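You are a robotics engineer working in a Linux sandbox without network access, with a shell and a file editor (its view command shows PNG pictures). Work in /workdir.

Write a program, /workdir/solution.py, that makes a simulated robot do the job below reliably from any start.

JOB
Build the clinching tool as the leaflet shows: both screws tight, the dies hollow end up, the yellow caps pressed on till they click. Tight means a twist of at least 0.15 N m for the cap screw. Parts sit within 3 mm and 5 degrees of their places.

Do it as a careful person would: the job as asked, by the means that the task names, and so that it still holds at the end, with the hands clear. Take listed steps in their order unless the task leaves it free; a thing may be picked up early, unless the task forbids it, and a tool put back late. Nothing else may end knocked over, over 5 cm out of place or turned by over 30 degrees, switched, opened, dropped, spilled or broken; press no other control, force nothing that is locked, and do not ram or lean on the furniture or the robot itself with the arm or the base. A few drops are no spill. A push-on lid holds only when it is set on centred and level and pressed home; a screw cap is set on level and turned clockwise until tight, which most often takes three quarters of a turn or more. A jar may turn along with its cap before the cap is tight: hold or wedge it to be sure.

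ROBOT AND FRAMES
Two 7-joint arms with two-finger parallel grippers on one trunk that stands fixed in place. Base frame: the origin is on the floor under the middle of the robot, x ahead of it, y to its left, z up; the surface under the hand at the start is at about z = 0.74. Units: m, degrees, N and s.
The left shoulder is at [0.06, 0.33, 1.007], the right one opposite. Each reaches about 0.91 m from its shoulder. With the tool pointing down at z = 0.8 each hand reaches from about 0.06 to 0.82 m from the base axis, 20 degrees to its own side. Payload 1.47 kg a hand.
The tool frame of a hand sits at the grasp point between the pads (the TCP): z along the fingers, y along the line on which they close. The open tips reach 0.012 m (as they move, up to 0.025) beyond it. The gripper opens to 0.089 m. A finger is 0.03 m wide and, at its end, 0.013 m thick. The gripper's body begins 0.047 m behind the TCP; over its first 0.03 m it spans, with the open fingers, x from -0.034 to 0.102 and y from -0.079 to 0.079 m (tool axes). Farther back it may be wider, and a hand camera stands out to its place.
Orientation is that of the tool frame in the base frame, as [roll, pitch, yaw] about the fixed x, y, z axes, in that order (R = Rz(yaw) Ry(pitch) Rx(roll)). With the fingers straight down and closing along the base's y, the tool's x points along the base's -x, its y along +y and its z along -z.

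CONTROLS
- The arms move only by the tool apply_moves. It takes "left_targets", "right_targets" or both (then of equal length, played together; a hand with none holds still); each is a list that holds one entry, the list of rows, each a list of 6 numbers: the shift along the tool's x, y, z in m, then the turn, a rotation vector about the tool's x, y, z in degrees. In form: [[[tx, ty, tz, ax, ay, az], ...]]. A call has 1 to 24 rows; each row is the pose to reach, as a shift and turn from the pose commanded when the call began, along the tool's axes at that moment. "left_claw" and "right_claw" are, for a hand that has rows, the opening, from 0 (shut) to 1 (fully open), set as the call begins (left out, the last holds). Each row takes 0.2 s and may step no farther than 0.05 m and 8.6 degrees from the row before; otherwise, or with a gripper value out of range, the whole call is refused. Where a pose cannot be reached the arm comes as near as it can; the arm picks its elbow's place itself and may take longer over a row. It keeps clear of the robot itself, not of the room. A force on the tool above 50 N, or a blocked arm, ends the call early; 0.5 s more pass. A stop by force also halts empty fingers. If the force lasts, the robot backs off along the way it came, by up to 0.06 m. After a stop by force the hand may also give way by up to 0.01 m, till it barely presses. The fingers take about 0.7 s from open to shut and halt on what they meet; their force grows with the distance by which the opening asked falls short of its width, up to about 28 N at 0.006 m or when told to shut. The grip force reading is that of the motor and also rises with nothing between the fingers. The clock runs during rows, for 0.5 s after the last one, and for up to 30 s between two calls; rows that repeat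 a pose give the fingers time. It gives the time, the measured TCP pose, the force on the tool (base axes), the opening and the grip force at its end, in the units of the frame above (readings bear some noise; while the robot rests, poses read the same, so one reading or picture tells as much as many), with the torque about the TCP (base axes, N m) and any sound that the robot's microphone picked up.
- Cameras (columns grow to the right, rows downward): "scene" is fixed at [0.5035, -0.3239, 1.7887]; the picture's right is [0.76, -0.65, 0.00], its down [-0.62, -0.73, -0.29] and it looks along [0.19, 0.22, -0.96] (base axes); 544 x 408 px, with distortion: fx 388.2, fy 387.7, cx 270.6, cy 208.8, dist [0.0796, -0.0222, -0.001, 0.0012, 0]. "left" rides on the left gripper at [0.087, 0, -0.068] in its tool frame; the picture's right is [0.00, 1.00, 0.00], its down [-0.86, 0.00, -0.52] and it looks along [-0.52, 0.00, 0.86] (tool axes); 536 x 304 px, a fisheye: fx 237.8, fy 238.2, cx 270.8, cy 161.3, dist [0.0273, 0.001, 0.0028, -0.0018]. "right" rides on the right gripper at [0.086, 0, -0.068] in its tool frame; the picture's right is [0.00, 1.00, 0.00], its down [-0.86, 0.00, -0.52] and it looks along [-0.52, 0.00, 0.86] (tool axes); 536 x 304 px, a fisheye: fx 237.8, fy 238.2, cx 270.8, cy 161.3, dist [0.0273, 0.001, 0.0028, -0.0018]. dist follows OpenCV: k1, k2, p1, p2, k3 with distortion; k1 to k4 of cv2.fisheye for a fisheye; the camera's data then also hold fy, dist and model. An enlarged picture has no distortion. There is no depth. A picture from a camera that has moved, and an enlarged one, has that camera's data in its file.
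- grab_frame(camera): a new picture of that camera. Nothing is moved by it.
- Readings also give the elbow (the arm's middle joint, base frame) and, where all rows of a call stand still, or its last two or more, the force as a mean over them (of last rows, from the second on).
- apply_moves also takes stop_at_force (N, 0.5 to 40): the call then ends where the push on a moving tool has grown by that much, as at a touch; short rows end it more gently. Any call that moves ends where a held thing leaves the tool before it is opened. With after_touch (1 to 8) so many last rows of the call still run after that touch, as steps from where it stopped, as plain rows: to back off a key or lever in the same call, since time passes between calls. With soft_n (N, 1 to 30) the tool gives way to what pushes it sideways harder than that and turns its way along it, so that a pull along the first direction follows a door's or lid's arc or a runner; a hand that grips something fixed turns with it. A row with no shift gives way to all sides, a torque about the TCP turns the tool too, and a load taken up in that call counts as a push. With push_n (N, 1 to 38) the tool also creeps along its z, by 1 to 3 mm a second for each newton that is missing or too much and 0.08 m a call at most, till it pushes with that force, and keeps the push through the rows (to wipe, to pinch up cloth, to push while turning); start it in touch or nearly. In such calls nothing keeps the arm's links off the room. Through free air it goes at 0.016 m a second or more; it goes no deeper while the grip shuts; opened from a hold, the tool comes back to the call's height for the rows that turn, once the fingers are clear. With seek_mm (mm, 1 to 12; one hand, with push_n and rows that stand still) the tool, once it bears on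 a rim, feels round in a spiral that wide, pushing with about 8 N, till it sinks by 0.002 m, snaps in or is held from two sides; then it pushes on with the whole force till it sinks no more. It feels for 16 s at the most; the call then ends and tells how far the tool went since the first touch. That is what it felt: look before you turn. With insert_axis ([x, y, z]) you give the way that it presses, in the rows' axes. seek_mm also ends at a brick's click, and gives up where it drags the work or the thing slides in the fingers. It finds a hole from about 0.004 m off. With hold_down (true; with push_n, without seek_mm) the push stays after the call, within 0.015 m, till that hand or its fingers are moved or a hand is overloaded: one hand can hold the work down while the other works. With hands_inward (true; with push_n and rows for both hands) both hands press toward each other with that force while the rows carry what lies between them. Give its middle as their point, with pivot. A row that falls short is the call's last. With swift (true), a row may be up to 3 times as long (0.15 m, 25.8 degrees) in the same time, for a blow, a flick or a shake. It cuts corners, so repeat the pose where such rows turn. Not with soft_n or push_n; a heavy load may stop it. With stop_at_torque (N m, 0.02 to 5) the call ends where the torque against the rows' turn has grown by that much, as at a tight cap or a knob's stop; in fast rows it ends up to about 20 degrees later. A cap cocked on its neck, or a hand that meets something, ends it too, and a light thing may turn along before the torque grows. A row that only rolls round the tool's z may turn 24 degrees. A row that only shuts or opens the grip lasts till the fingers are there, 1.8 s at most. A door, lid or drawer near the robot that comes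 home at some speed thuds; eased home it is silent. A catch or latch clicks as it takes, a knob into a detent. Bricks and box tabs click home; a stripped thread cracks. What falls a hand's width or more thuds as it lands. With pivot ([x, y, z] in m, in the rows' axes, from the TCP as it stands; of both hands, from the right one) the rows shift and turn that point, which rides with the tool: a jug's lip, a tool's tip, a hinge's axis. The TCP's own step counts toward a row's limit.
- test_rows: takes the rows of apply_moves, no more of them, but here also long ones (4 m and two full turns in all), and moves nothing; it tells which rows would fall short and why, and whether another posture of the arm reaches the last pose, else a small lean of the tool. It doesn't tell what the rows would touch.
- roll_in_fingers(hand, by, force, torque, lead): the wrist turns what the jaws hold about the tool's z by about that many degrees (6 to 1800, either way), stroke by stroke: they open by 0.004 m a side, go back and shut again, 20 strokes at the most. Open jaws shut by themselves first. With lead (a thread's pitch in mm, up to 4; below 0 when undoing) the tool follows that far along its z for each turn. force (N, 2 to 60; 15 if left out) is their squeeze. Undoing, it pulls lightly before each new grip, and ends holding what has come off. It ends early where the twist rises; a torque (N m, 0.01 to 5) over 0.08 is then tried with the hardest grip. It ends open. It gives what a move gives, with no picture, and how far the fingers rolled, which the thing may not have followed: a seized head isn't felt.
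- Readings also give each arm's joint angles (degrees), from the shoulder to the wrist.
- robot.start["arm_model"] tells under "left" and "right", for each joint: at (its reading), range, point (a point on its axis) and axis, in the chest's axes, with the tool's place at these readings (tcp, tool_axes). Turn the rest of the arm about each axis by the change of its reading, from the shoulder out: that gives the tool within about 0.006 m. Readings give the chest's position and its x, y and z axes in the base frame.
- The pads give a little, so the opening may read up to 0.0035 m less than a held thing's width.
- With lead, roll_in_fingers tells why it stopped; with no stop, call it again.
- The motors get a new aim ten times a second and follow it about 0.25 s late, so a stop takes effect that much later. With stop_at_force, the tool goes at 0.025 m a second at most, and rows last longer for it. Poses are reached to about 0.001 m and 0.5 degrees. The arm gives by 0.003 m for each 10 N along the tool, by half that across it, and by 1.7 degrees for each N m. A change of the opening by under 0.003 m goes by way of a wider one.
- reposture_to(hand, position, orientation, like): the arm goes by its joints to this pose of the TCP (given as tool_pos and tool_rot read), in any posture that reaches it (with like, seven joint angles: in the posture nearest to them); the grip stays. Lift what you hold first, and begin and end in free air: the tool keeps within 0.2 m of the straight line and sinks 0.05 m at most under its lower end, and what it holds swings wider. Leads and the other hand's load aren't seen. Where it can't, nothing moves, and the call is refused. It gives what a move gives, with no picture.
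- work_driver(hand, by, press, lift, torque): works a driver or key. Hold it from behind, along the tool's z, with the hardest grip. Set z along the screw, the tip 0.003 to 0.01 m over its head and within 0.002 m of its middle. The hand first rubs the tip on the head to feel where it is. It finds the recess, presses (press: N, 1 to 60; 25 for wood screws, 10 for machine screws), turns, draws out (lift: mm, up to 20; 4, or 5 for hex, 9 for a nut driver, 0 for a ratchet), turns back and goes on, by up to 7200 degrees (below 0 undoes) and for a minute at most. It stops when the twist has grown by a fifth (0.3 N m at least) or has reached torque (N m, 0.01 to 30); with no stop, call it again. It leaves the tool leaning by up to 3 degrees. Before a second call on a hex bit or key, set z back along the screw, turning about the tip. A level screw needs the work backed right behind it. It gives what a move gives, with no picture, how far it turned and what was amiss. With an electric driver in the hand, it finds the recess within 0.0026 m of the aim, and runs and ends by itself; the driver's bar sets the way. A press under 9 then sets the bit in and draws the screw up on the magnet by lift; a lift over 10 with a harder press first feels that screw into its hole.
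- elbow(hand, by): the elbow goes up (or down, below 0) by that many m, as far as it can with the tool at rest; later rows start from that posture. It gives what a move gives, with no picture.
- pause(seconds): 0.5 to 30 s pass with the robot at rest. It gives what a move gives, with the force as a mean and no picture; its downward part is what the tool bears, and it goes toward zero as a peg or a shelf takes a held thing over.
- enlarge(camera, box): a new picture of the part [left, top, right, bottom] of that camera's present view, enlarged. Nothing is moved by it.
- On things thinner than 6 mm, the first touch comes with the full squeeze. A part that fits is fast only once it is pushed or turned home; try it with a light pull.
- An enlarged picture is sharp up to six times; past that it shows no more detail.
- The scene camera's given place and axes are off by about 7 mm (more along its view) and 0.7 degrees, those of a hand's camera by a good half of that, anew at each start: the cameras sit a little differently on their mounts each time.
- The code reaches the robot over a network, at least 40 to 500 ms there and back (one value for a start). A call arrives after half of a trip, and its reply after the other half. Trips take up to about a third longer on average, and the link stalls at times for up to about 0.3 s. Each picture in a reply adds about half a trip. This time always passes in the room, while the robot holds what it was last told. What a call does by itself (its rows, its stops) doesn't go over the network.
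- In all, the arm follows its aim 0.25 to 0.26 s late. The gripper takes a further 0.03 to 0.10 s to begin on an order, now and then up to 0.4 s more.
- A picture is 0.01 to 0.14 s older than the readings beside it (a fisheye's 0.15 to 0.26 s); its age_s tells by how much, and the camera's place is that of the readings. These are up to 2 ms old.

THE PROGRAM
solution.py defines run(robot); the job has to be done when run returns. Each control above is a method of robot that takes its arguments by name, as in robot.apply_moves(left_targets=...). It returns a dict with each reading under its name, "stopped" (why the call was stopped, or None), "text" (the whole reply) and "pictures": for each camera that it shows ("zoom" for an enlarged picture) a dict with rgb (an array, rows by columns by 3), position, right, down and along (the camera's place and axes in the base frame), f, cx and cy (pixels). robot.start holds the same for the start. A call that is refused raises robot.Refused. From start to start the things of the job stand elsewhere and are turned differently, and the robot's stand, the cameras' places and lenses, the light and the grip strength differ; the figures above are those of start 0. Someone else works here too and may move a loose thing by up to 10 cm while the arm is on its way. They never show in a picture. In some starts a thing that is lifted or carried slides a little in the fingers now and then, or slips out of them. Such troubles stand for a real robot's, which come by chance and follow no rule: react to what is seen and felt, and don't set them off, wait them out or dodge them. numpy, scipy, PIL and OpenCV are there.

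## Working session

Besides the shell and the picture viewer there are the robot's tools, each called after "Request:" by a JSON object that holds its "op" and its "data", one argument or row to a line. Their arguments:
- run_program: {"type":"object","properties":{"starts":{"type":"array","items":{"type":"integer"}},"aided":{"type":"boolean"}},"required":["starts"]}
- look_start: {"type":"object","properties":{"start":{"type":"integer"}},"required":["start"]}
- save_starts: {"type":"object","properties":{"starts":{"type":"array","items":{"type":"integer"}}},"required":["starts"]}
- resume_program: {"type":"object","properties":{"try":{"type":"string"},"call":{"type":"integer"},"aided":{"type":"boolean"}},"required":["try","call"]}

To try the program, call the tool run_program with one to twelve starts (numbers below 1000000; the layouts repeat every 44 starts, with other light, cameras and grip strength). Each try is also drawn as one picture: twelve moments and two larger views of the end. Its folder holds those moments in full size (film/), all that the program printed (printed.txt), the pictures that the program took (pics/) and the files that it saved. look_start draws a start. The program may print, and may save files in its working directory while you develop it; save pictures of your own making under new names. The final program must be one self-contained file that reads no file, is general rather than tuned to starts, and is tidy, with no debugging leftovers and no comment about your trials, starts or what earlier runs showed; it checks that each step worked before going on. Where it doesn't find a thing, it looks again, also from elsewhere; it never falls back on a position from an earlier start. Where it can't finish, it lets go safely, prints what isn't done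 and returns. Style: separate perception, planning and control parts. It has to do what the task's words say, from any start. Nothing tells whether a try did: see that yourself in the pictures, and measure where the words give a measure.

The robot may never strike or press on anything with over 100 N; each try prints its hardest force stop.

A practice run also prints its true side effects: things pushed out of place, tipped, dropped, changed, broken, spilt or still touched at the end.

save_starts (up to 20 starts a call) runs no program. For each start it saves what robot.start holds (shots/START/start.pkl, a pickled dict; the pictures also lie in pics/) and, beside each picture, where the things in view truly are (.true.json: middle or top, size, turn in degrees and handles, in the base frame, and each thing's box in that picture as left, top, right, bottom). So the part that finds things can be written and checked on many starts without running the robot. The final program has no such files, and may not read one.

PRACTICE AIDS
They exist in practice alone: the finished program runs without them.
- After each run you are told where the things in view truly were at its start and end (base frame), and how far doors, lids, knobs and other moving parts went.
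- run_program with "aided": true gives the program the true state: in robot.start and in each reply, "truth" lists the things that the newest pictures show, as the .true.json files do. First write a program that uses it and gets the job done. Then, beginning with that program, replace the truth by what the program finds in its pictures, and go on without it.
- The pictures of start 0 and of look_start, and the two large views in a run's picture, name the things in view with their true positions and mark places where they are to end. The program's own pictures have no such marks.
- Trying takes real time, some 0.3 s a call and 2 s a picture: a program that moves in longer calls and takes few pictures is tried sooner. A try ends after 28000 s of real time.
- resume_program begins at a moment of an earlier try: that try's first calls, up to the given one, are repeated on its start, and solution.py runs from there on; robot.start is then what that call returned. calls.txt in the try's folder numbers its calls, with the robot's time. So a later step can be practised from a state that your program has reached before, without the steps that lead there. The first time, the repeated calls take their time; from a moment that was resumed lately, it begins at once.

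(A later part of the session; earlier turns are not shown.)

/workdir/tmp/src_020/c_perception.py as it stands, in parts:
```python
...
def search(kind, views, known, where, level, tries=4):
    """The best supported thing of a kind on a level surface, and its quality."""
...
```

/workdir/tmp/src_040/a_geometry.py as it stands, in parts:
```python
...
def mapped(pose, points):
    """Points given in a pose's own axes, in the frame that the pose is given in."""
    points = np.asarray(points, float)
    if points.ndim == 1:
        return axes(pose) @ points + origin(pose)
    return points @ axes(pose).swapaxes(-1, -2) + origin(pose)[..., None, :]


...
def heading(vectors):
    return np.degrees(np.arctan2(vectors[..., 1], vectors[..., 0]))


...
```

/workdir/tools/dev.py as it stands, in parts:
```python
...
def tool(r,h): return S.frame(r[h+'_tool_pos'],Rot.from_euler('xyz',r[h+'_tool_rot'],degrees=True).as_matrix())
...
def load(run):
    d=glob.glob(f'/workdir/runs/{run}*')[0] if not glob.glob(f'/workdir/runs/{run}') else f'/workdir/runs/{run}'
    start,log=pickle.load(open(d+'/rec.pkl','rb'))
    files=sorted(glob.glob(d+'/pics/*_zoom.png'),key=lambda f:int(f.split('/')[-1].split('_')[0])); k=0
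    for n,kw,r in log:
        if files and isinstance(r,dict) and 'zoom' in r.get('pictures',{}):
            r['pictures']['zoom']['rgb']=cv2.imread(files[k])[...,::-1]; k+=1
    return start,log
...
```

Request:
{"op": "run_program", "data": {
  "starts": [44,46,35,48,132,90,0,9]
}}

```text
start 44: the program ran to its end; ended at 1814 s after 1082 calls; force stops 0; side effects: none; picture: runs/040_start44/film.png
truly, at the start (base frame, m): die block middle [0.709, 0.284, 0.749], turned -107.0 degrees; clinch die middle [0.575, 0.173, 0.755], turned -177.0 degrees; guide pillar middle [0.598, 0.07, 0.792], turned 39.0 degrees; die spring middle [0.598, -0.274, 0.762], turned 130.0 degrees; clinch die middle [0.603, -0.035, 0.755], turned -15.0 degrees; guide pillar middle [0.6, 0.272, 0.792], turned 131.0 degrees; die spring middle [0.592, -0.166, 0.762], turned -144.0 degrees; punch plate middle [0.847, -0.218, 0.77], turned 67.0 degrees; cap screw middle [0.889, 0.193, 0.756], turned -172.0 degrees; stop cap middle [0.637, -0.33, 0.75], turned -5.0 degrees; cap screw middle [0.765, 0.029, 0.756], turned -69.0 degrees; stop cap middle [0.588, -0.502, 0.75], turned 59.0 degrees
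truly, at the end (base frame, m): die block middle [0.72, -0.151, 0.774], turned -90.0 degrees; clinch die middle [0.72, -0.137, 0.78], turned -79.0 degrees; guide pillar middle [0.72, -0.234, 0.797], turned 11.0 degrees; die spring middle [0.72, -0.234, 0.792], turned 134.0 degrees; clinch die middle [0.72, -0.165, 0.78], turned -83.0 degrees; guide pillar middle [0.72, -0.066, 0.797], turned 101.0 degrees; die spring middle [0.721, -0.066, 0.792], turned -160.0 degrees; punch plate middle [0.72, -0.149, 0.83], turned 90.0 degrees; cap screw middle [0.72, -0.11, 0.775], turned 93.0 degrees; stop cap middle [0.72, -0.234, 0.844], turned -15.0 degrees; cap screw middle [0.72, -0.19, 0.775], turned -94.0 degrees; stop cap middle [0.72, -0.066, 0.844], turned 64.0 degrees; t-handle hex key middle [0.69, -0.531, 0.811], turned -90.0 degrees
Trying to fit die block 1 of 1: the die block was let go on purpose.
Trying to fit cap screw 1 of 2: the cap screw has slipped out of the fingers.
Trying to fit cap screw 2 of 2: the cap screw was let go on purpose.
Trying to fit cap screw 2 of 2: the cap screw has slipped out of the fingers.
Trying to fit die 2 of 2: the die was let go on purpose.
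Trying to fit yellow cap 2 of 2: the yellow cap was let go on purpose.
The clinching tool is built, with both screws at 0.34 N m or more.

start 46: the program ran to its end; ended at 1745 s after 999 calls; force stops 0; side effects: none; picture: runs/040_start46/film.png
truly, at the start (base frame, m): die block middle [0.742, 0.144, 0.749], turned 66.0 degrees; clinch die middle [0.478, 0.127, 0.755], turned -79.0 degrees; guide pillar middle [0.47, 0.332, 0.792], turned -138.0 degrees; die spring middle [0.445, -0.066, 0.762], turned -10.0 degrees; clinch die middle [0.885, 0.371, 0.755], turned -98.0 degrees; guide pillar middle [0.556, 0.236, 0.792], turned 135.0 degrees; die spring middle [0.477, -0.19, 0.762], turned -19.0 degrees; punch plate middle [0.75, -0.257, 0.782], turned 95.0 degrees; cap screw middle [0.769, 0.253, 0.756], turned -7.0 degrees; stop cap middle [0.758, 0.032, 0.75], turned -34.0 degrees; cap screw middle [0.783, 0.323, 0.756], turned -88.0 degrees; stop cap middle [0.736, -0.072, 0.75], turned -151.0 degrees; t-handle hex key middle [0.59, -0.332, 0.811], turned -90.0 degrees
truly, at the end (base frame, m): die block middle [0.62, 0.05, 0.774], turned -90.0 degrees; clinch die middle [0.62, 0.036, 0.78], turned -142.0 degrees; guide pillar middle [0.62, 0.134, 0.797], turned -167.0 degrees; die spring middle [0.621, -0.034, 0.792], turned -59.0 degrees; clinch die middle [0.621, 0.064, 0.78], turned -149.0 degrees; guide pillar middle [0.62, -0.034, 0.797], turned 109.0 degrees; die spring middle [0.62, 0.134, 0.792], turned -14.0 degrees; punch plate middle [0.62, 0.049, 0.83], turned 90.0 degrees; stop cap middle [0.62, 0.134, 0.844], turned -51.0 degrees; stop cap middle [0.62, -0.034, 0.844], turned -106.0 degrees; t-handle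 hex key middle [0.59, -0.33, 0.811], turned -90.0 degrees
Trying to fit cap screw 1 of 2: the cap screw was let go on purpose.
Trying to fit cap screw 2 of 2: the cap screw was let go on purpose.
Trying to fit cap screw 2 of 2: the cap screw has slipped out of the fingers.
Trying to tighten the screws: the key cannot be turned in this grip.
Trying to tighten the screws: the key cannot be turned in this grip.
Trying to fit spring 1 of 2: the spring was let go on purpose.
Trying to fit spring 2 of 2: the spring was let go on purpose.
Trying to fit yellow cap 1 of 2: the yellow cap was let go on purpose.
The clinching tool is built, with both screws at 0.35 N m or more.

start 35: the program ran to its end; ended at 1783 s after 1017 calls; force stops 0; side effects: none; picture: runs/040_start35/film.png
truly, at the start (base frame, m): die block middle [0.581, 0.287, 0.749], turned -111.0 degrees; clinch die middle [0.576, 0.501, 0.755], turned 174.0 degrees; guide pillar middle [0.569, 0.385, 0.792], turned 156.0 degrees; die spring middle [0.519, 0.08, 0.762], turned -60.0 degrees; clinch die middle [0.798, 0.289, 0.755], turned 87.0 degrees; guide pillar middle [0.458, 0.208, 0.792], turned -59.0 degrees; die spring middle [0.564, -0.227, 0.762], turned 171.0 degrees; punch plate middle [0.541, -0.041, 0.776], turned 171.0 degrees; cap screw middle [0.796, 0.108, 0.756], turned 98.0 degrees; stop cap middle [0.716, -0.081, 0.75], turned 130.0 degrees; cap screw middle [0.816, 0.345, 0.756], turned -138.0 degrees; stop cap middle [0.765, 0.005, 0.75], turned 115.0 degrees; t-handle hex key middle [0.59, -0.332, 0.811], turned -90.0 degrees
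truly, at the end (base frame, m): die block middle [0.62, 0.05, 0.774], turned -90.0 degrees; clinch die middle [0.62, 0.064, 0.78], turned 56.0 degrees; guide pillar middle [0.62, 0.134, 0.797], turned 135.0 degrees; die spring middle [0.619, -0.035, 0.792], turned -146.0 degrees; clinch die middle [0.62, 0.036, 0.78], turned 82.0 degrees; guide pillar middle [0.62, -0.034, 0.797], turned -92.0 degrees; die spring middle [0.62, 0.134, 0.792], turned -110.0 degrees; punch plate middle [0.62, 0.049, 0.83], turned -90.0 degrees; cap screw middle [0.62, 0.01, 0.775], turned -163.0 degrees; stop cap middle [0.62, -0.034, 0.844], turned 170.0 degrees; cap screw middle [0.62, 0.09, 0.775], turned -15.0 degrees; stop cap middle [0.62, 0.134, 0.844], turned 104.0 degrees; t-handle hex key middle [0.59, -0.33, 0.811], turned -90.0 degrees
Trying to fit cap screw 1 of 2: the cap screw has slipped out of the fingers.
Trying to fit cap screw 2 of 2: the cap screw is not in its seat.
Trying to fit cap screw 2 of 2: the cap screw was let go on purpose.
Trying to fit cap screw 2 of 2: no hand can get at the cap screw.
Trying to fit cap screw 2 of 2: the cap screw could not be gripped.
Trying to fit die 1 of 2: the die has slipped out of the fingers.
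The clinching tool is built, with both screws at 0.40 N m or more.

start 48: the program ran to its end; ended at 1573 s after 885 calls; force stops 0; side effects: none; picture: runs/040_start48/film.png
truly, at the start (base frame, m): die block middle [0.548, 0.336, 0.749], turned -125.0 degrees; clinch die middle [0.453, 0.219, 0.755], turned 119.0 degrees; guide pillar middle [0.711, 0.126, 0.792], turned 140.0 degrees; die spring middle [0.434, -0.022, 0.762], turned -83.0 degrees; clinch die middle [0.622, 0.581, 0.755], turned -19.0 degrees; guide pillar middle [0.634, 0.532, 0.792], turned -53.0 degrees; die spring middle [0.613, -0.303, 0.762], turned -118.0 degrees; punch plate middle [0.596, -0.044, 0.775], turned 53.0 degrees; cap screw middle [0.737, 0.368, 0.756], turned 131.0 degrees; stop cap middle [0.446, 0.084, 0.75], turned -146.0 degrees; cap screw middle [0.605, 0.454, 0.756], turned 103.0 degrees; stop cap middle [0.73, 0.008, 0.75], turned -142.0 degrees; t-handle hex key middle [0.54, -0.282, 0.811], turned -90.0 degrees
truly, at the end (base frame, m): die block middle [0.57, 0.1, 0.774], turned 90.0 degrees; clinch die middle [0.57, 0.086, 0.78], turned 31.0 degrees; guide pillar middle [0.57, 0.016, 0.797], turned 115.0 degrees; die spring middle [0.57, 0.015, 0.792], turned -113.0 degrees; clinch die middle [0.57, 0.114, 0.78], turned 169.0 degrees; guide pillar middle [0.57, 0.184, 0.797], turned -104.0 degrees; die spring middle [0.571, 0.184, 0.792], turned 45.0 degrees; punch plate middle [0.57, 0.099, 0.83], turned 90.0 degrees; cap screw middle [0.57, 0.06, 0.775], turned 91.0 degrees; stop cap middle [0.57, 0.016, 0.844], turned -135.0 degrees; cap screw middle [0.57, 0.14, 0.775], turned 104.0 degrees; stop cap middle [0.57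, 0.184, 0.844], turned -157.0 degrees; t-handle hex key middle [0.541, -0.281, 0.811], turned -90.0 degrees
Trying to fit die block 1 of 1: the punch plate was let go on purpose.
Trying to fit cap screw 1 of 2: the cap screw was let go on purpose.
Trying to fit cap screw 2 of 2: the cap screw was let go on purpose.
Trying to fit yellow cap 1 of 2: the yellow cap was let go on purpose.
The clinching tool is built, with both screws at 0.37 N m or more.

start 132: the program ran to its end; ended at 1642 s after 925 calls; force stops 0; side effects: none; picture: runs/040_start132/film.png
truly, at the start (base frame, m): die block middle [0.709, 0.284, 0.749], turned -107.0 degrees; clinch die middle [0.575, 0.173, 0.755], turned -177.0 degrees; guide pillar middle [0.598, 0.07, 0.792], turned 39.0 degrees; die spring middle [0.598, -0.273, 0.762], turned 130.0 degrees; clinch die middle [0.603, -0.035, 0.755], turned -14.0 degrees; guide pillar middle [0.6, 0.272, 0.792], turned 131.0 degrees; die spring middle [0.592, -0.166, 0.762], turned -144.0 degrees; punch plate middle [0.847, -0.218, 0.77], turned 67.0 degrees; cap screw middle [0.889, 0.194, 0.756], turned -172.0 degrees; stop cap middle [0.637, -0.329, 0.75], turned -5.0 degrees; cap screw middle [0.765, 0.029, 0.756], turned -69.0 degrees; stop cap middle [0.588, -0.502, 0.75], turned 59.0 degrees; t-handle hex key middle [0.69, -0.532, 0.811], turned -90.0 degrees
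truly, at the end (base frame, m): die block middle [0.72, -0.15, 0.774], turned -90.0 degrees; clinch die middle [0.72, -0.137, 0.78], turned 162.0 degrees; guide pillar middle [0.72, -0.234, 0.797], turned 9.0 degrees; die spring middle [0.72, -0.233, 0.792], turned 137.0 degrees; clinch die middle [0.72, -0.164, 0.78], turned -8.0 degrees; guide pillar middle [0.72, -0.066, 0.797], turned 100.0 degrees; die spring middle [0.721, -0.066, 0.792], turned -168.0 degrees; punch plate middle [0.72, -0.15, 0.83], turned 90.0 degrees; cap screw middle [0.72, -0.11, 0.775], turned 128.0 degrees; stop cap middle [0.72, -0.234, 0.844], turned -6.0 degrees; cap screw middle [0.72, -0.19, 0.775], turned 101.0 degrees; stop cap middle [0.72, -0.066, 0.844], turned 159.0 degrees; t-handle hex key middle [0.69, -0.531, 0.811], turned -90.0 degrees
Trying to fit die block 1 of 1: the die block was let go on purpose.
Trying to fit cap screw 1 of 2: the cap screw was let go on purpose.
Trying to fit cap screw 2 of 2: the cap screw was let go on purpose.
Trying to fit spring 2 of 2: the spring was let go on purpose.
The clinching tool is built, with both screws at 0.34 N m or more.

start 90: the program ran to its end; ended at 1530 s after 856 calls; force stops 0; side effects: none; picture: runs/040_start90/film.png
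truly, at the start (base frame, m): die block middle [0.742, 0.144, 0.749], turned 66.0 degrees; clinch die middle [0.478, 0.127, 0.755], turned -79.0 degrees; guide pillar middle [0.47, 0.332, 0.792], turned -138.0 degrees; die spring middle [0.445, -0.066, 0.762], turned -10.0 degrees; clinch die middle [0.885, 0.371, 0.755], turned -98.0 degrees; guide pillar middle [0.556, 0.236, 0.792], turned 135.0 degrees; die spring middle [0.477, -0.19, 0.762], turned -19.0 degrees; punch plate middle [0.75, -0.257, 0.782], turned 95.0 degrees; cap screw middle [0.769, 0.253, 0.756], turned -7.0 degrees; stop cap middle [0.758, 0.032, 0.75], turned -34.0 degrees; cap screw middle [0.783, 0.323, 0.756], turned -88.0 degrees; stop cap middle [0.736, -0.072, 0.75], turned -151.0 degrees; t-handle hex key middle [0.59, -0.332, 0.811], turned -90.0 degrees
truly, at the end (base frame, m): die block middle [0.62, 0.05, 0.774], turned -90.0 degrees; clinch die middle [0.62, 0.036, 0.78], turned -152.0 degrees; guide pillar middle [0.62, 0.134, 0.797], turned -179.0 degrees; die spring middle [0.619, -0.035, 0.792], turned -42.0 degrees; clinch die middle [0.619, 0.064, 0.78], turned -176.0 degrees; guide pillar middle [0.62, -0.034, 0.797], turned 108.0 degrees; die spring middle [0.62, 0.134, 0.792], turned -14.0 degrees; punch plate middle [0.62, 0.049, 0.83], turned 90.0 degrees; cap screw middle [0.62, 0.01, 0.775], turned -52.0 degrees; stop cap middle [0.62, 0.134, 0.844], turned -53.0 degrees; cap screw middle [0.62, 0.09, 0.775], turned -125.0 degrees; stop cap middle [0.62, -0.034, 0.844], turned -118.0 degrees; t-handle hex key middle [0.59, -0.331, 0.811], turned -90.0 degrees
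Trying to fit die block 1 of 1: the die block was let go on purpose.
Trying to fit die block 1 of 1: the die block is not home.
Trying to fit cap screw 1 of 2: the cap screw was let go on purpose.
Trying to fit cap screw 2 of 2: the cap screw was let go on purpose.
Trying to fit pillar 1 of 2: the pillar was let go on purpose.
Trying to fit pillar 2 of 2: the pillar was let go on purpose.
The clinching tool is built, with both screws at 0.40 N m or more.

start 0: the program ran to its end; ended at 2076 s after 1154 calls; force stops 0; side effects: none; picture: runs/040_start0/film.png
truly, at the start (base frame, m): die block middle [0.709, 0.284, 0.749], turned -107.0 degrees; clinch die middle [0.575, 0.173, 0.755], turned -177.0 degrees; guide pillar middle [0.598, 0.07, 0.792], turned 39.0 degrees; die spring middle [0.598, -0.274, 0.762], turned 130.0 degrees; clinch die middle [0.603, -0.035, 0.755], turned -15.0 degrees; guide pillar middle [0.6, 0.272, 0.792], turned 131.0 degrees; die spring middle [0.592, -0.166, 0.762], turned -144.0 degrees; punch plate middle [0.847, -0.218, 0.77], turned 67.0 degrees; cap screw middle [0.889, 0.193, 0.756], turned -172.0 degrees; stop cap middle [0.637, -0.33, 0.75], turned -5.0 degrees; cap screw middle [0.765, 0.029, 0.756], turned -69.0 degrees; stop cap middle [0.588, -0.502, 0.75], turned 59.0 degrees; t-handle hex key middle [0.69, -0.532, 0.811], turned -90.0 degrees
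truly, at the end (base frame, m): die block middle [0.72, -0.15, 0.774], turned -90.0 degrees; clinch die middle [0.72, -0.135, 0.78], turned -127.0 degrees; guide pillar middle [0.72, -0.234, 0.797], turned -11.0 degrees; die spring middle [0.72, -0.234, 0.792], turned 136.0 degrees; clinch die middle [0.72, -0.164, 0.78], turned -23.0 degrees; guide pillar middle [0.72, -0.066, 0.797], turned 44.0 degrees; die spring middle [0.719, -0.066, 0.792], turned -168.0 degrees; punch plate middle [0.72, -0.15, 0.83], turned 90.0 degrees; stop cap middle [0.72, -0.234, 0.844], turned 4.0 degrees; cap screw middle [0.72, -0.19, 0.775], turned -121.0 degrees; stop cap middle [0.72, -0.066, 0.844], turned -171.0 degrees; t-handle hex key middle [0.691, -0.531, 0.811], turned -90.0 degrees
Trying to fit die block 1 of 1: the die block was let go on purpose.
Trying to fit cap screw 2 of 2: the cap screw was let go on purpose.
Trying to fit die 1 of 2: the die was let go on purpose.
Trying to fit pillar 1 of 2: the pillar was let go on purpose.
Trying to fit pillar 2 of 2: the pillar was let go on purpose.
Trying to fit yellow cap 2 of 2: the yellow cap was let go on purpose.
Trying to fit yellow cap 2 of 2: the right arm fell short.
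The clinching tool is built, with both screws at 0.38 N m or more.

start 9: the program ran to its end; ended at 2690 s after 1316 calls; force stops 0; side effects: none; picture: runs/040_start9/film.png
truly, at the start (base frame, m): die block middle [0.403, 0.193, 0.749], turned -6.0 degrees; clinch die middle [0.356, 0.313, 0.755], turned 6.0 degrees; guide pillar middle [0.417, 0.279, 0.792], turned 18.0 degrees; die spring middle [0.659, -0.184, 0.762], turned -115.0 degrees; clinch die middle [0.443, 0.341, 0.755], turned -57.0 degrees; guide pillar middle [0.388, 0.371, 0.792], turned -64.0 degrees; die spring middle [0.37, -0.151, 0.762], turned -51.0 degrees; punch plate middle [0.584, -0.396, 0.766], turned 171.0 degrees; cap screw middle [0.53, 0.24, 0.745], turned 84.0 degrees; stop cap middle [0.383, -0.26, 0.75], turned -139.0 degrees; cap screw middle [0.736, 0.313, 0.756], turned 106.0 degrees; stop cap middle [0.504, -0.212, 0.75], turned 146.0 degrees; t-handle hex key middle [0.44, -0.382, 0.811], turned -90.0 degrees; leaflet middle [0.831, -0.055, 0.873], turned -85.0 degrees
truly, at the end (base frame, m): die block middle [0.47, 0.0, 0.774], turned -90.0 degrees; clinch die middle [0.47, -0.014, 0.78], turned -44.0 degrees; guide pillar middle [0.47, -0.084, 0.797], turned -29.0 degrees; die spring middle [0.47, 0.083, 0.792], turned -14.0 degrees; clinch die middle [0.47, 0.014, 0.78], turned -147.0 degrees; guide pillar middle [0.47, 0.084, 0.797], turned -92.0 degrees; die spring middle [0.47, -0.084, 0.792], turned -15.0 degrees; punch plate middle [0.47, 0.0, 0.83], turned -90.0 degrees; cap screw middle [0.47, -0.04, 0.775], turned -120.0 degrees; stop cap middle [0.47, -0.084, 0.844], turned -101.0 degrees; cap screw middle [0.47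, 0.04, 0.775], turned -155.0 degrees; stop cap middle [0.47, 0.084, 0.844], turned -147.0 degrees; t-handle hex key middle [0.44, -0.382, 0.811], turned -90.0 degrees
Trying to fit cap screw 1 of 2: the cap screw was let go on purpose.
Trying to fit cap screw 2 of 2: the cap screw was let go on purpose.
Trying to fit die 2 of 2: the die could not be gripped.
Trying to fit spring 1 of 2: the spring was let go on purpose.
Trying to fit spring 2 of 2: the spring was let go on purpose.
Trying to fit spring 2 of 2: the spring has slipped out of the fingers.
Trying to fit yellow cap 1 of 2: the yellow cap was let go on purpose.
Trying to fit yellow cap 2 of 2: the yellow cap was let go on purpose.
Trying to fit yellow cap 2 of 2: the yellow cap has slipped out of the fingers.
The clinching tool is built, with both screws at 0.35 N m or more.
```

```bash
cd /workdir; for s in 44 46 35 48 132 90 0 9; do echo == $s; awk '/plan_key/{p=1} /plan_move die /{p=0} p' runs/040_start$s/trace.txt | cut -c1-110 | head -48; done
```

```text
== 44
 540   871 plan_key hex key R c3.1 seat w18 b30 lean9/9 spin-74/-74 
 546   882 track hex key True q0.83 d(-0.2 0.8 0.1)mm (-0.4 0.2 0.0)deg 
 553   897 fit_in_hand q0.75 d(-0.6 -0.3 -0.1)mm (0.2 -0.3 0.1)deg 
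 563   916 stroke True sank True calls 13 peak 0.32 
 565   921 fit_in_hand q0.79 d(-1.0 -0.5 -0.7)mm (0.2 -0.5 0.0)deg 
 575   941 stroke True sank True calls 12 peak 0.40 
 578   947 fit_in_hand q0.75 d(-0.9 0.7 0.1)mm (-0.1 -0.5 -0.2)deg 
 587   962 lower short -1.7 calls 3 F[0.24 0.09 2.27]  
 591   966 track hex key True q0.76 d(-0.0 -0.2 -0.1)mm (0.0 -0.1 0.2)deg 
== 46
 453   739 plan_key hex key R c2.4 seat w18 b30 lean8/8 spin-92/-92 
 461   755 track hex key True q0.86 d(0.3 0.4 0.0)mm (-0.2 -0.0 0.0)deg 
 468   772 fit_in_hand q0.65 d(3.0 0.3 8.2)mm (0.2 2.0 -0.7)deg 
 470   774 fit_in_hand q0.71 d(0.1 0.0 -0.5)mm (0.1 0.1 -0.5)deg 
 480   791 stroke True sank True calls 15 peak 0.38 
 480   791 TROUBLE the key cannot be turned in this grip 
 484   800 fit_in_hand q0.74 d(0.9 -0.1 0.2)mm (0.0 0.4 -0.1)deg 
 493   815 lower short 4.3 calls 3 F[-0.2 -1.1 -0.4]  
 497   819 track hex key True q0.80 d(-0.1 0.9 0.1)mm (-0.1 -0.2 -1.3)deg 
 500   825 recover done 
 500   825 plan_key hex key R c2.9 seat w18 b30 lean10/10 spin91/91 
 505   833 track hex key True q0.75 d(-0.2 -0.6 -0.0)mm (-0.3 0.4 0.0)deg 
 513   850 fit_in_hand q0.83 d(4.2 0.3 2.5)mm (-0.0 2.1 -0.1)deg 
 515   852 fit_in_hand q0.85 d(0.0 0.1 0.3)mm (-0.0 0.0 -0.1)deg 
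 528   875 stroke False sank True calls 18 peak 0.03 
 528   875 TROUBLE the key cannot be turned in this grip 
 532   884 fit_in_hand q0.84 d(-0.9 0.1 -0.4)mm (-0.1 -0.4 0.1)deg 
 541   898 lower short -1.0 calls 3 F[-0.97  0.61  3.18]  
 545   903 track hex key True q0.81 d(-0.5 -1.2 -0.1)mm (-1.3 0.7 0.1)deg 
 549   910 recover done 
 549   910 plan_key hex key R c2.9 seat w18 b30 lean9/9 spin92/92 
 554   919 track hex key True q0.79 d(0.2 0.2 -0.0)mm (0.1 -0.1 -0.0)deg 
 563   937 fit_in_hand q0.82 d(0.7 0.6 0.8)mm (-0.2 0.3 -0.1)deg 
 576   958 stroke True sank True calls 16 peak 0.37 
 579   965 fit_in_hand q0.84 d(-2.4 0.1 -1.0)mm (0.0 -1.2 -0.1)deg 
 584   976 lower short -1.2 calls 3 F[-0.55  0.39  4.54]  
 588   981 track hex key True q0.76 d(0.0 -0.1 -0.0)mm (0.1 0.2 0.1)deg 
== 35
 581  1008 plan_key hex key R c2.4 seat w18 b30 lean9/9 spin-91/-91 
 589  1024 track hex key True q0.83 d(0.4 1.2 0.1)mm (-0.2 -0.2 -0.1)deg 
 599  1044 fit_in_hand q0.77 d(0.5 -0.5 0.6)mm (0.3 0.2 0.2)deg 
 609  1064 stroke True sank True calls 13 peak 0.37 
 611  1068 fit_in_hand q0.80 d(-1.2 -0.5 -0.0)mm (0.3 -0.6 -0.2)deg 
 624  1090 stroke True sank True calls 15 peak 0.39 
 627  1097 fit_in_hand q0.75 d(-0.9 0.7 -0.5)mm (-0.2 -0.4 -0.2)deg 
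 636  1113 lower short -2.0 calls 3 F[-0.06 -0.1   2.86]  
 640  1118 track hex key True q0.73 d(0.6 -0.4 -0.0)mm (-0.7 -0.3 -0.1)deg 
== 48
 472   836 plan_key hex key R c2.1 seat w18 b30 lean8/8 spin-98/-98 
 481   852 track hex key True q0.81 d(0.2 -0.2 0.1)mm (-0.8 -0.2 0.1)deg 
 490   871 fit_in_hand q0.80 d(-0.8 -0.3 0.1)mm (0.1 -0.4 0.2)deg 
 505   901 stroke True sank True calls 18 peak 0.37 
 508   907 fit_in_hand q0.79 d(-0.0 -0.1 0.0)mm (0.2 -0.0 -0.2)deg 
 521   930 stroke False sank False calls 16 peak 0.03 
 523   934 fit_in_hand q0.77 d(-0.2 -0.4 -0.2)mm (0.1 -0.1 0.2)deg 
 535   957 stroke False sank False calls 14 peak 0.04 
 538   962 fit_in_hand q0.76 d(-0.0 -0.2 -0.0)mm (0.1 -0.0 0.0)deg 
 553   988 stroke True sank True calls 18 peak 0.39 
 556   995 fit_in_hand q0.83 d(-1.4 0.4 -1.0)mm (-0.1 -0.7 -0.3)deg 
 565  1010 lower short -1.5 calls 3 F[-0.74 -0.12  2.35]  
 569  1014 track hex key False q0.15 d(0.0 0.0 0.0)mm (0.0 0.0 0.0)deg 
 581  1030 discover hex key [ 0.5412 -0.281   0.8104] T2 q0.69 
== 132
 572  1016 plan_key hex key R c3.1 seat w18 b30 lean10/10 spin-75/-75 
 578  1028 track hex key True q0.83 d(-0.4 1.1 -0.0)mm (0.0 -0.0 0.2)deg 
 587  1047 fit_in_hand q0.78 d(-2.1 -0.1 -0.7)mm (0.2 -1.1 0.0)deg 
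 599  1073 stroke False sank False calls 15 peak 0.03 
 602  1079 fit_in_hand q0.75 d(-0.2 -0.4 -0.3)mm (0.2 -0.1 -0.0)deg 
 618  1110 stroke True sank True calls 19 peak 0.37 
 620  1115 fit_in_hand q0.81 d(-0.4 -0.0 -0.3)mm (0.0 -0.3 -0.0)deg 
 630  1136 stroke False sank False calls 12 peak 0.02 
 632  1141 fit_in_hand q0.79 d(-0.1 -0.1 -0.2)mm (0.0 -0.1 0.1)deg 
 642  1162 stroke True sank True calls 12 peak 0.34 
 644  1167 fit_in_hand q0.73 d(-0.9 0.2 -0.8)mm (-0.0 -0.5 -0.1)deg 
 653  1184 lower short -2.7 calls 3 F[-0.56 -0.2   2.16]  
 657  1189 track hex key True q0.77 d(0.0 -0.3 -0.1)mm (0.0 -0.1 -0.0)deg 
== 90
 440   755 plan_key hex key R c2.4 seat w18 b30 lean8/8 spin-92/-92 
 448   772 track hex key True q0.81 d(0.1 1.0 0.1)mm (-0.3 -0.0 -0.1)deg 
 457   792 fit_in_hand q0.76 d(0.8 0.1 0.3)mm (0.0 0.4 0.1)deg 
 471   818 stroke True sank True calls 17 peak 0.42 
 473   821 fit_in_hand q0.78 d(-0.8 -0.0 0.6)mm (0.1 -0.5 -0.2)deg 
 485   844 stroke True sank True calls 14 peak 0.41 
 488   851 fit_in_hand q0.79 d(-1.4 -0.4 -1.0)mm (0.1 -0.7 0.0)deg 
 496   866 lower short -1.8 calls 3 F[-1.89  0.63  5.3 ]  
 500   871 track hex key True q0.76 d(0.3 -0.0 -0.1)mm (0.0 -0.1 -0.1)deg 
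== 0
 412   703 plan_key hex key R c3.1 seat w18 b30 lean8/8 spin-74/-74 
 417   711 track hex key True q0.81 d(0.0 -0.2 0.1)mm (-0.9 -0.0 0.1)deg 
 427   730 fit_in_hand q0.78 d(0.3 -0.2 0.5)mm (0.2 0.2 -0.1)deg 
 442   758 stroke True sank True calls 18 peak 0.47 
 444   764 fit_in_hand q0.78 d(-0.5 -0.0 -0.1)mm (0.1 -0.3 -0.1)deg 
 459   790 stroke True sank True calls 17 peak 0.37 
 462   797 fit_in_hand q0.80 d(-1.8 0.2 -1.3)mm (-0.0 -0.9 -0.1)deg 
 469   811 lower short -1.5 calls 3 F[-0.72 -0.38  1.51]  
 473   815 track hex key True q0.78 d(0.2 0.7 -0.0)mm (0.1 -0.1 -0.2)deg 
== 9
 505   956 plan_key hex key R c-1.7 seat w18 b30 lean2/2 spin-81/-81 
 513   973 track hex key True q0.78 d(-0.0 -0.1 0.0)mm (-0.7 -0.1 -0.1)deg 
 521   993 fit_in_hand q0.72 d(-0.1 -0.1 0.5)mm (0.1 -0.0 -0.1)deg 
 539  1029 stroke True sank True calls 21 peak 0.36 
 542  1035 fit_in_hand q0.77 d(0.1 -0.0 -0.0)mm (0.0 0.1 0.0)deg 
 551  1053 stroke True sank True calls 12 peak 0.35 
 554  1062 fit_in_hand q0.74 d(-0.0 0.1 -0.0)mm (-0.0 -0.0 0.0)deg 
 563  1080 lower short -1.3 calls 3 F[-1.4 -0.2  0.2]  
 567  1085 track hex key True q0.78 d(-0.0 0.1 -0.1)mm (0.7 0.2 -0.1)deg 
```

```bash
cd /workdir; cat > tmp/k14.py <<'EOF'
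exec(open('/workdir/tools/dev.py').read())
import re
for s in (44,46,35,48,132,90,0,9):
    T=open(f'/workdir/runs/040_start{s}/trace.txt').read().splitlines(); start,log=pickle.load(open(f'/workdir/runs/040_start{s}/rec.pkl','rb'))
    for i,l in enumerate(T):
        if 'plan_drag' in l and 'plan_drag' not in T[i+1]:
            c=int(l.split()[0]); name=l.split('plan_drag ')[1].split(' L ')[0].split(' R ')[0].split(' INF')[0]
            if 'INF' in l: print(s,l); continue
            def pos(x): return np.array(re.search(r'\[(.*?)\]',x).group(1).split(),float)
            before=next(x for x in T[i::-1] if ('discover '+name in x or 'FORCED' in x) and 'none' not in x); after=next((x for x in T[i:] if 'discover '+name in x and 'none' not in x),None)
            mode=next(('press' if 'push_n' in kw else 'rake'+('!' if r['stopped'] else '')) for n,kw,r in log[c:] if 'push_n' in kw or kw.get('stop_at_force',0)>5)
            print(s,c,name,'forced' if 'FORCED' in T[i-1] or 'FORCED' in T[i-2] else 'REAL',mode,re.search(r'lean\d+',l).group(0),'plan',re.search(r'd\((.*?)\)',l).group(1),'got',((pos(after)-pos(before))*1000).round() if after else None,re.search(r'T\d+',before).group(0),re.search(r'T\d+',after).group(0),pos(before)[:2].round(2))
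EOF
python3 tmp/k14.py
```

```text
44 163 die block forced rake lean0 plan 0.0 70.0 0.0 got [-3. 56.  0.] T0 T0 [0.71 0.28]
44 331 cap screw forced rake lean40 plan 0.0 -20.0 0.0 got [ 1. -7.  1.] T80 T83 [0.88 0.17]
44 668 die forced rake lean25 plan -31.3 24.9 0.0 got [ 69. -14.   0.] T90 T90 [0.6  0.13]
44 978 yellow cap forced rake lean0 plan 54.7 -43.6 0.0 got [ 53. -40.  -0.] T180 T180 [ 0.56 -0.65]
46 263 cap screw forced rake lean10 plan 8.7 18.0 0.0 got [ 4.  8. -1.] T83 T81 [0.78 0.31]
46 778 spring forced rake lean0 plan -19.5 -4.5 0.0 got [-14.  -1.  -1.] T90 T90 [ 0.5  -0.17]
46 916 yellow cap forced rake lean10 plan 0.0 -70.0 0.0 got [  2. -57.   0.] T0 T0 [ 0.7  -0.06]
35  373   637 plan_drag cap screw INF 
48 252 cap screw forced rake lean0 plan 8.7 -18.0 0.0 got [ 1. -3.  0.] T83 T83 [0.66 0.21]
48 730 punch plate forced rake lean25 plan -17.4 -36.0 0.0 got [ 0. -0.  0.] T33 T33 [ 0.7  -0.16]
48 801 yellow cap forced rake lean0 plan 0.0 -70.0 0.0 got [ -1. -58.   0.] T0 T0 [0.47 0.08]
132 201 die block forced rake lean10 plan 31.3 -24.9 0.0 got [ 15. -12.   0.] T0 T0 [0.66 0.12]
132 297 cap screw forced rake lean40 plan -30.4 63.1 0.0 got [ 0. 22.  0.] T83 T83 [0.77 0.05]
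90 161 die block forced rake lean10 plan 8.7 18.0 0.0 got [3. 5. 0.] T0 T0 [0.74 0.15]
90 637 pillar forced rake lean0 plan 0.0 -40.0 0.0 got [ -6. -10.   1.] T96 T96 [0.53 0.3 ]
0 198 die block forced rake lean10 plan 17.4 -36.0 0.0 got [ 5. -6.  0.] T0 T0 [0.67 0.15]
0 524 die forced rake lean25 plan 54.7 -43.6 0.0 got [ 47. -34.   1.] T88 T90 [0.56 0.04]
0 723 pillar forced rake lean0 plan 19.5 4.5 0.0 got [2. 5. 0.] T96 T96 [ 0.57 -0.13]
0 1034 yellow cap forced rake lean25 plan -54.7 -43.6 0.0 got [-44. -35.   0.] T180 T180 [ 0.64 -0.47]
9 258 cap screw forced press lean10 plan -30.4 63.1 0.0 got [ 4. 10.  0.] T83 T83 [ 0.4  -0.02]
9 741 spring forced rake lean0 plan 30.4 -63.1 0.0 got [  9. -57.   0.] T90 T90 [ 0.35 -0.14]
9 975 yellow cap forced rake lean0 plan -8.7 -18.0 0.0 got [-3. -6.  0.] T180 T180 [ 0.5  -0.24]
```

```bash
cd /workdir; cat > tmp/k15.py <<'EOF'
exec(open('/workdir/tools/dev.py').read())
B={'48':(0.57,0.1,490,556),'132':(0.72,-0.15,587,644),'46':(0.62,0.05,513,530)}
for s,(bx,by,a,b) in B.items():
    start,log=pickle.load(open(f'/workdir/runs/040_start{s}/rec.pkl','rb')); print('==',s); h='right'
    for i in range(a,b):
        n,kw,r=log[i]
        if n=='enlarge': print()
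        if 'push_n' in kw:
            T=tool(r,h); tip=S.mapped(T,kw['pivot']); head=np.array([bx,by+0.04*np.sign(tip[1]-by),0.791])
            print('%s@%.0f%s'%(((tip-head)*1000).round(1),S.heading(T[:3,0]),'TQ' if r['stopped'] else ''),end=' ')
    print()
EOF
python3 tmp/k15.py; awk '$1>285 && $1<500' runs/040_start35/trace.txt | cut -c1-140; awk '$1>1020' runs/040_start0/trace.txt | cut -c1-140
```

```text
== 48
[ 0.5  0.4 -2.1]@100 [ 0.6  0.7 -2.2]@80 [-0.   0.7 -2.1]@60 [ 0.4  1.  -2.2]@40 [-0.   0.4 -2.2]@20 [ 0.5  0.7 -2.3]@0 [ 0.6  0.9 -2.1]@-20 [-0.6 -0.2 -7. ]@-32TQ 
[ 0.6  0.4 -2.3]@60 [-0.4  1.2 -2.2]@40 [ 0.4  1.5 -2.4]@20 [ 0.3  0.6 -2.3]@-0 
[ 0.3  2.4 -2.1]@60 [ 0.5  1.8 -2.1]@40 [-0.5  1.5 -2.2]@20 [ 0.   0.9 -2.3]@0 
[ 0.2 -0.5 -3.2]@81 [ 0.4  0.1 -3.6]@60 [ 0.6  0.6 -7.3]@43TQ 

== 132
[ 1.1  0.1 -3.9]@40 [ 0.5  0.6 -3.9]@20 [ 0.1 -0.  -3.8]@0 [-0.1 -0.1 -3.9]@-20 [ 0.1  0.2 -3.7]@-40 
[-0.7  0.6 -3.4]@40 [-0.4  1.  -3.6]@20 [-1.3 -0.4 -5. ]@-0 [-0.6 -0.3 -8.6]@-20TQ 
[ 0.8  0.4 -3.5]@40 [ 0.7  0.2 -3.7]@20 [ 0.4  0.4 -3.8]@-0 [-0.2  0.6 -3.6]@-20 
[-0.1  0.6 -3.5]@40 [-0.2  1.  -3.6]@20 [-0.7 -0.  -8.5]@3TQ 

== 46

[-0.6  0.9 -0.8]@60 [ 0.5 -0.7 -2. ]@40 [ 0.6 -0.1 -2. ]@20 [ 0.6  0.4 -5.9]@-0 
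 287   481 lower short 4.7 calls 11 F[-0.3 -0.6  0.6]  
 291   485 find_on_seat cap screw none 
 304   502 find_on_seat cap screw none 
 304   502 TROUBLE the cap screw is not in its seat 
 304   502 recover done 
 319   525 find_on_seat cap screw none 
 319   525 discover cap screw [0.6156 0.0914 0.7887] T83 q0.57 [13.8s]
 333   557 find_on_seat cap screw none 
 333   557 discover cap screw [0.6157 0.0918 0.7887] T83 q0.64 
 333   557 plan_move cap screw L c16.9 stage[ 0.51 -0.04] T83 w33 b6 lean0/0 spin83/-49 
 338   568 track cap screw True q0.64 d(0.4 0.6 -0.1)mm (-0.0 -0.0 -1.8)deg 
 346   581 DROP cap screw [0.584 0.053 0.821] at 6/22
 346   581 TROUBLE the cap screw was let go on purpose 
 346   581 recover done 
 361   607 find_on_seat cap screw none 
 361   607 discover cap screw [0.5192 0.0543 0.7457] T83 q0.49 [14.0s]
 373   637 find_on_seat cap screw none 
 373   637 discover cap screw [0.5185 0.0552 0.7457] T83 q0.65 
 373   637 FORCED DRAG cap screw [0.5185 0.0552 0.7457] T83
 373   637 plan_drag cap screw INF 
 373   637 TROUBLE no hand can get at the cap screw 
 377   648 recover done 
 390   666 discover spring [0.5186 0.0807 0.762 ] T0 q0.80 
 403   684 find_on_seat cap screw none 
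 403   684 discover cap screw [0.5186 0.0555 0.7457] T83 q0.66 
 403   684 plan_move cap screw R c19.2 stage[ 0.51 -0.04] T83 w33 b6 lean0/0 spin-108/55 
 412   705 track cap screw True q0.69 d(0.0 -0.8 -0.1)mm (-0.0 -0.0 1.5)deg 
 418   715 TROUBLE the cap screw could not be gripped 
 418   715 recover done 
 432   735 find_on_seat cap screw none 
 432   735 discover cap screw [0.5097 0.0499 0.7457] T83 q0.43 [10.0s]
 446   768 find_on_seat cap screw none 
 446   768 discover cap screw [0.509  0.051  0.7453] T85 q0.62 [5.2s]
 446   768 plan_move cap screw R c18.7 stage[ 0.51 -0.04] T83 w33 b6 lean2/0 spin-109/55 
 452   785 track cap screw True q0.68 d(-0.2 -0.5 0.0)mm (-0.0 0.0 1.5)deg 
 460   802 fit_in_hand q0.53 d(-0.1 0.3 0.6)mm (-0.0 -0.4 -0.1)deg 
 466   810 track cap screw True q0.56 d(0.2 1.9 -0.0)mm (0.0 0.0 0.8)deg 
 466   810 plan_move cap screw L c11.6 seat w13 b3 lean53/30 spin72/98 
 475   828 track cap screw True q0.80 d(-0.1 -0.7 -0.0)mm (0.0 0.0 -0.7)deg 
 484   844 fit_in_hand q0.55 d(-0.8 -0.6 0.7)mm (0.3 -2.2 0.2)deg 
 489   852 lower short -3.6 calls 3 F[-2.99  1.22 -0.2 ]  
 493   856 find_on_seat cap screw q0.79 d(-0.2 0.0 -0.7)mm (0.0 -0.1 -0.0)deg 
1022  1785 find_on_seat yellow cap none 
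1022  1785 discover yellow cap [ 0.6439 -0.4686  0.7498] T180 q0.90 [3.8s]
1034  1806 find_on_seat yellow cap none 
1034  1806 discover yellow cap [ 0.6437 -0.4688  0.7498] T180 q0.85 [3.6s]
1034  1806 FORCED DRAG yellow cap [ 0.6437 -0.4688  0.7498] T180
1034  1806 plan_drag yellow cap R c3.0 stage[ 0.59 -0.51] T180 w0 b1000 lean25/25 spin129/135 d(-54.7 -43.6 0.0)mm (0.0 0.0 0.0)deg [11.3s]
1058  1866 find_on_seat yellow cap none 
1058  1866 discover yellow cap [ 0.5994 -0.5043  0.7498] T180 q0.83 [3.6s]
1058  1866 plan_move yellow cap R c19.6 stage[ 0.63 -0.39] T110 w26 b11 lean50/20 spin30/87 [21.0s]
1063  1895 track yellow cap True q0.95 d(0.0 0.1 -0.0)mm (0.0 0.0 0.0)deg 
1070  1910 TROUBLE the right arm fell short 
1074  1916 fit_in_hand q0.88 d(0.1 0.2 0.1)mm (-0.0 -0.0 -0.1)deg 
1083  1928 track yellow cap True q0.80 d(-8.5 6.0 0.0)mm (-0.0 0.0 1.6)deg 
1088  1942 recover done 
1088  1942 plan_move yellow cap R c11.4 stage[ 0.64 -0.4 ] T90 w20 b30 lean0/0 spin52/-82 [11.1s]
1092  1959 track yellow cap True q0.89 d(0.3 -0.3 -0.0)mm (0.0 -0.0 -0.4)deg 
1102  1977 fit_in_hand q0.92 d(-0.0 -0.1 -0.5)mm (-0.1 -0.4 0.2)deg 
1112  1990 track yellow cap True q0.90 d(-0.2 0.7 0.0)mm (-0.0 0.0 -0.4)deg 
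1112  1990 plan_move yellow cap R c7.8 seat w26 b7 lean50/40 spin15/110 [14.4s]
1119  2012 track yellow cap True q0.90 d(0.2 -0.4 -0.0)mm (0.0 -0.0 0.1)deg 
1127  2029 fit_in_hand q0.76 d(0.3 0.3 -0.3)mm (-0.1 1.8 -0.1)deg 
1132  2037 lower short 0.2 calls 3 F[-1.87 -0.81  2.38] snap 
1136  2042 find_on_seat yellow cap q0.92 d(0.2 0.5 -0.1)mm (-0.3 -0.3 -0.0)deg 
1150  2066 find_on_seat punch plate q0.82 d(0.2 0.3 -0.5)mm (0.1 0.1 0.1)deg 
1150  2066 find_on_seat yellow cap q0.86 d(0.3 -0.1 -0.4)mm (0.1 0.1 0.0)deg 
1150  2066 find_on_seat yellow cap q0.85 d(0.1 0.1 -0.3)mm (0.1 0.2 0.0)deg 
```

```bash
cd /workdir && ls src && diff -r src tmp/src_040 && cat src/*.py > solution.py && python3 -m py_compile solution.py && wc -l solution.py && awk 'length>120' solution.py | wc -l && grep -n -i -E "trace|debug|trial|start [0-9]|run 0|earlier|open\(|pickle|truth|np\.load|imwrite|savez" solution.py | head -30; md5sum solution.py
```

```text
a_geometry.py
b_models.py
c_perception.py
d_bench.py
e_planning.py
f_arm.py
g_eyes.py
h_hands.py
i_screws.py
j_job.py
2549 solution.py
0
181534e22d395822f52f4149caeccb8f  solution.py
```

```bash
cd /workdir && cp solution.py tmp/final_041.py && python3 -m pyflakes solution.py 2>&1 | head; grep -n "print(" solution.py; sed -n 1,60p solution.py
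```

```text
python3.13: No module named pyflakes
543:    def footprint(self, height):
1031:    views = [view for view in views if where(view.footprint(level)).any()]
2374:                    print(f"Trying to {name}: {trouble}.")
2404:                print(f"Putting a thing down: {trouble}.")
2412:                print(f"Withdrawing: {trouble}.")
2545:        print(f"The clinching tool is built, with both screws at {min(job.tight.values()):.2f} N m or more.")
2547:        print(f"Stopped: {trouble}. Not done: {', '.join(name for name, _ in job.tasks)}.")
"""Builds the clinching tool with two arms and their hand cameras.

The file has five parts: geometry, models of the things, perception, planning and control.
Lengths are in metres and angles in degrees. A pose is a 4 x 4 matrix in the base frame, and
most functions also take stacks of poses.
"""
from dataclasses import dataclass, field
from functools import cached_property, lru_cache, partial

import cv2
import numpy as np
from scipy.linalg import block_diag
from scipy.spatial import KDTree
from scipy.spatial.transform import Rotation

# ======================================================================================
# Geometry
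# ======================================================================================

UP = np.array([0.0, 0.0, 1.0])


def rotation(vectors):
    """Rotation matrices of rotation vectors given in degrees."""
    vectors = np.array(vectors, float)
    matrices = Rotation.from_rotvec(vectors.reshape(-1, 3), degrees=True).as_matrix()
    return matrices.reshape(vectors.shape[:-1] + (3, 3))


def rotation_vector(matrices):
    vectors = Rotation.from_matrix(matrices.reshape(-1, 3, 3)).as_rotvec(degrees=True)
    return vectors.reshape(matrices.shape[:-1])


def frame(position=(0, 0, 0), axes=np.eye(3)):
    position, axes = np.asarray(position, float), np.asarray(axes, float)
    pose = np.zeros(np.broadcast_shapes(position.shape[:-1], axes.shape[:-2]) + (4, 4))
    pose[..., :3, :3], pose[..., :3, 3], pose[..., 3, 3] = axes, position, 1
    return pose


def turn(axis, degrees):
    """Poses that only turn about 'x', 'y' or 'z'."""
    return frame(axes=rotation(np.multiply.outer(degrees, np.eye(3)["xyz".index(axis)])))


def origin(pose):
    return pose[..., :3, 3]


def axes(pose):
    return pose[..., :3, :3]


def z_axis(pose):
    return pose[..., :3, 2]


def inverse(pose):
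    back = axes(pose).swapaxes(-1, -2)
```

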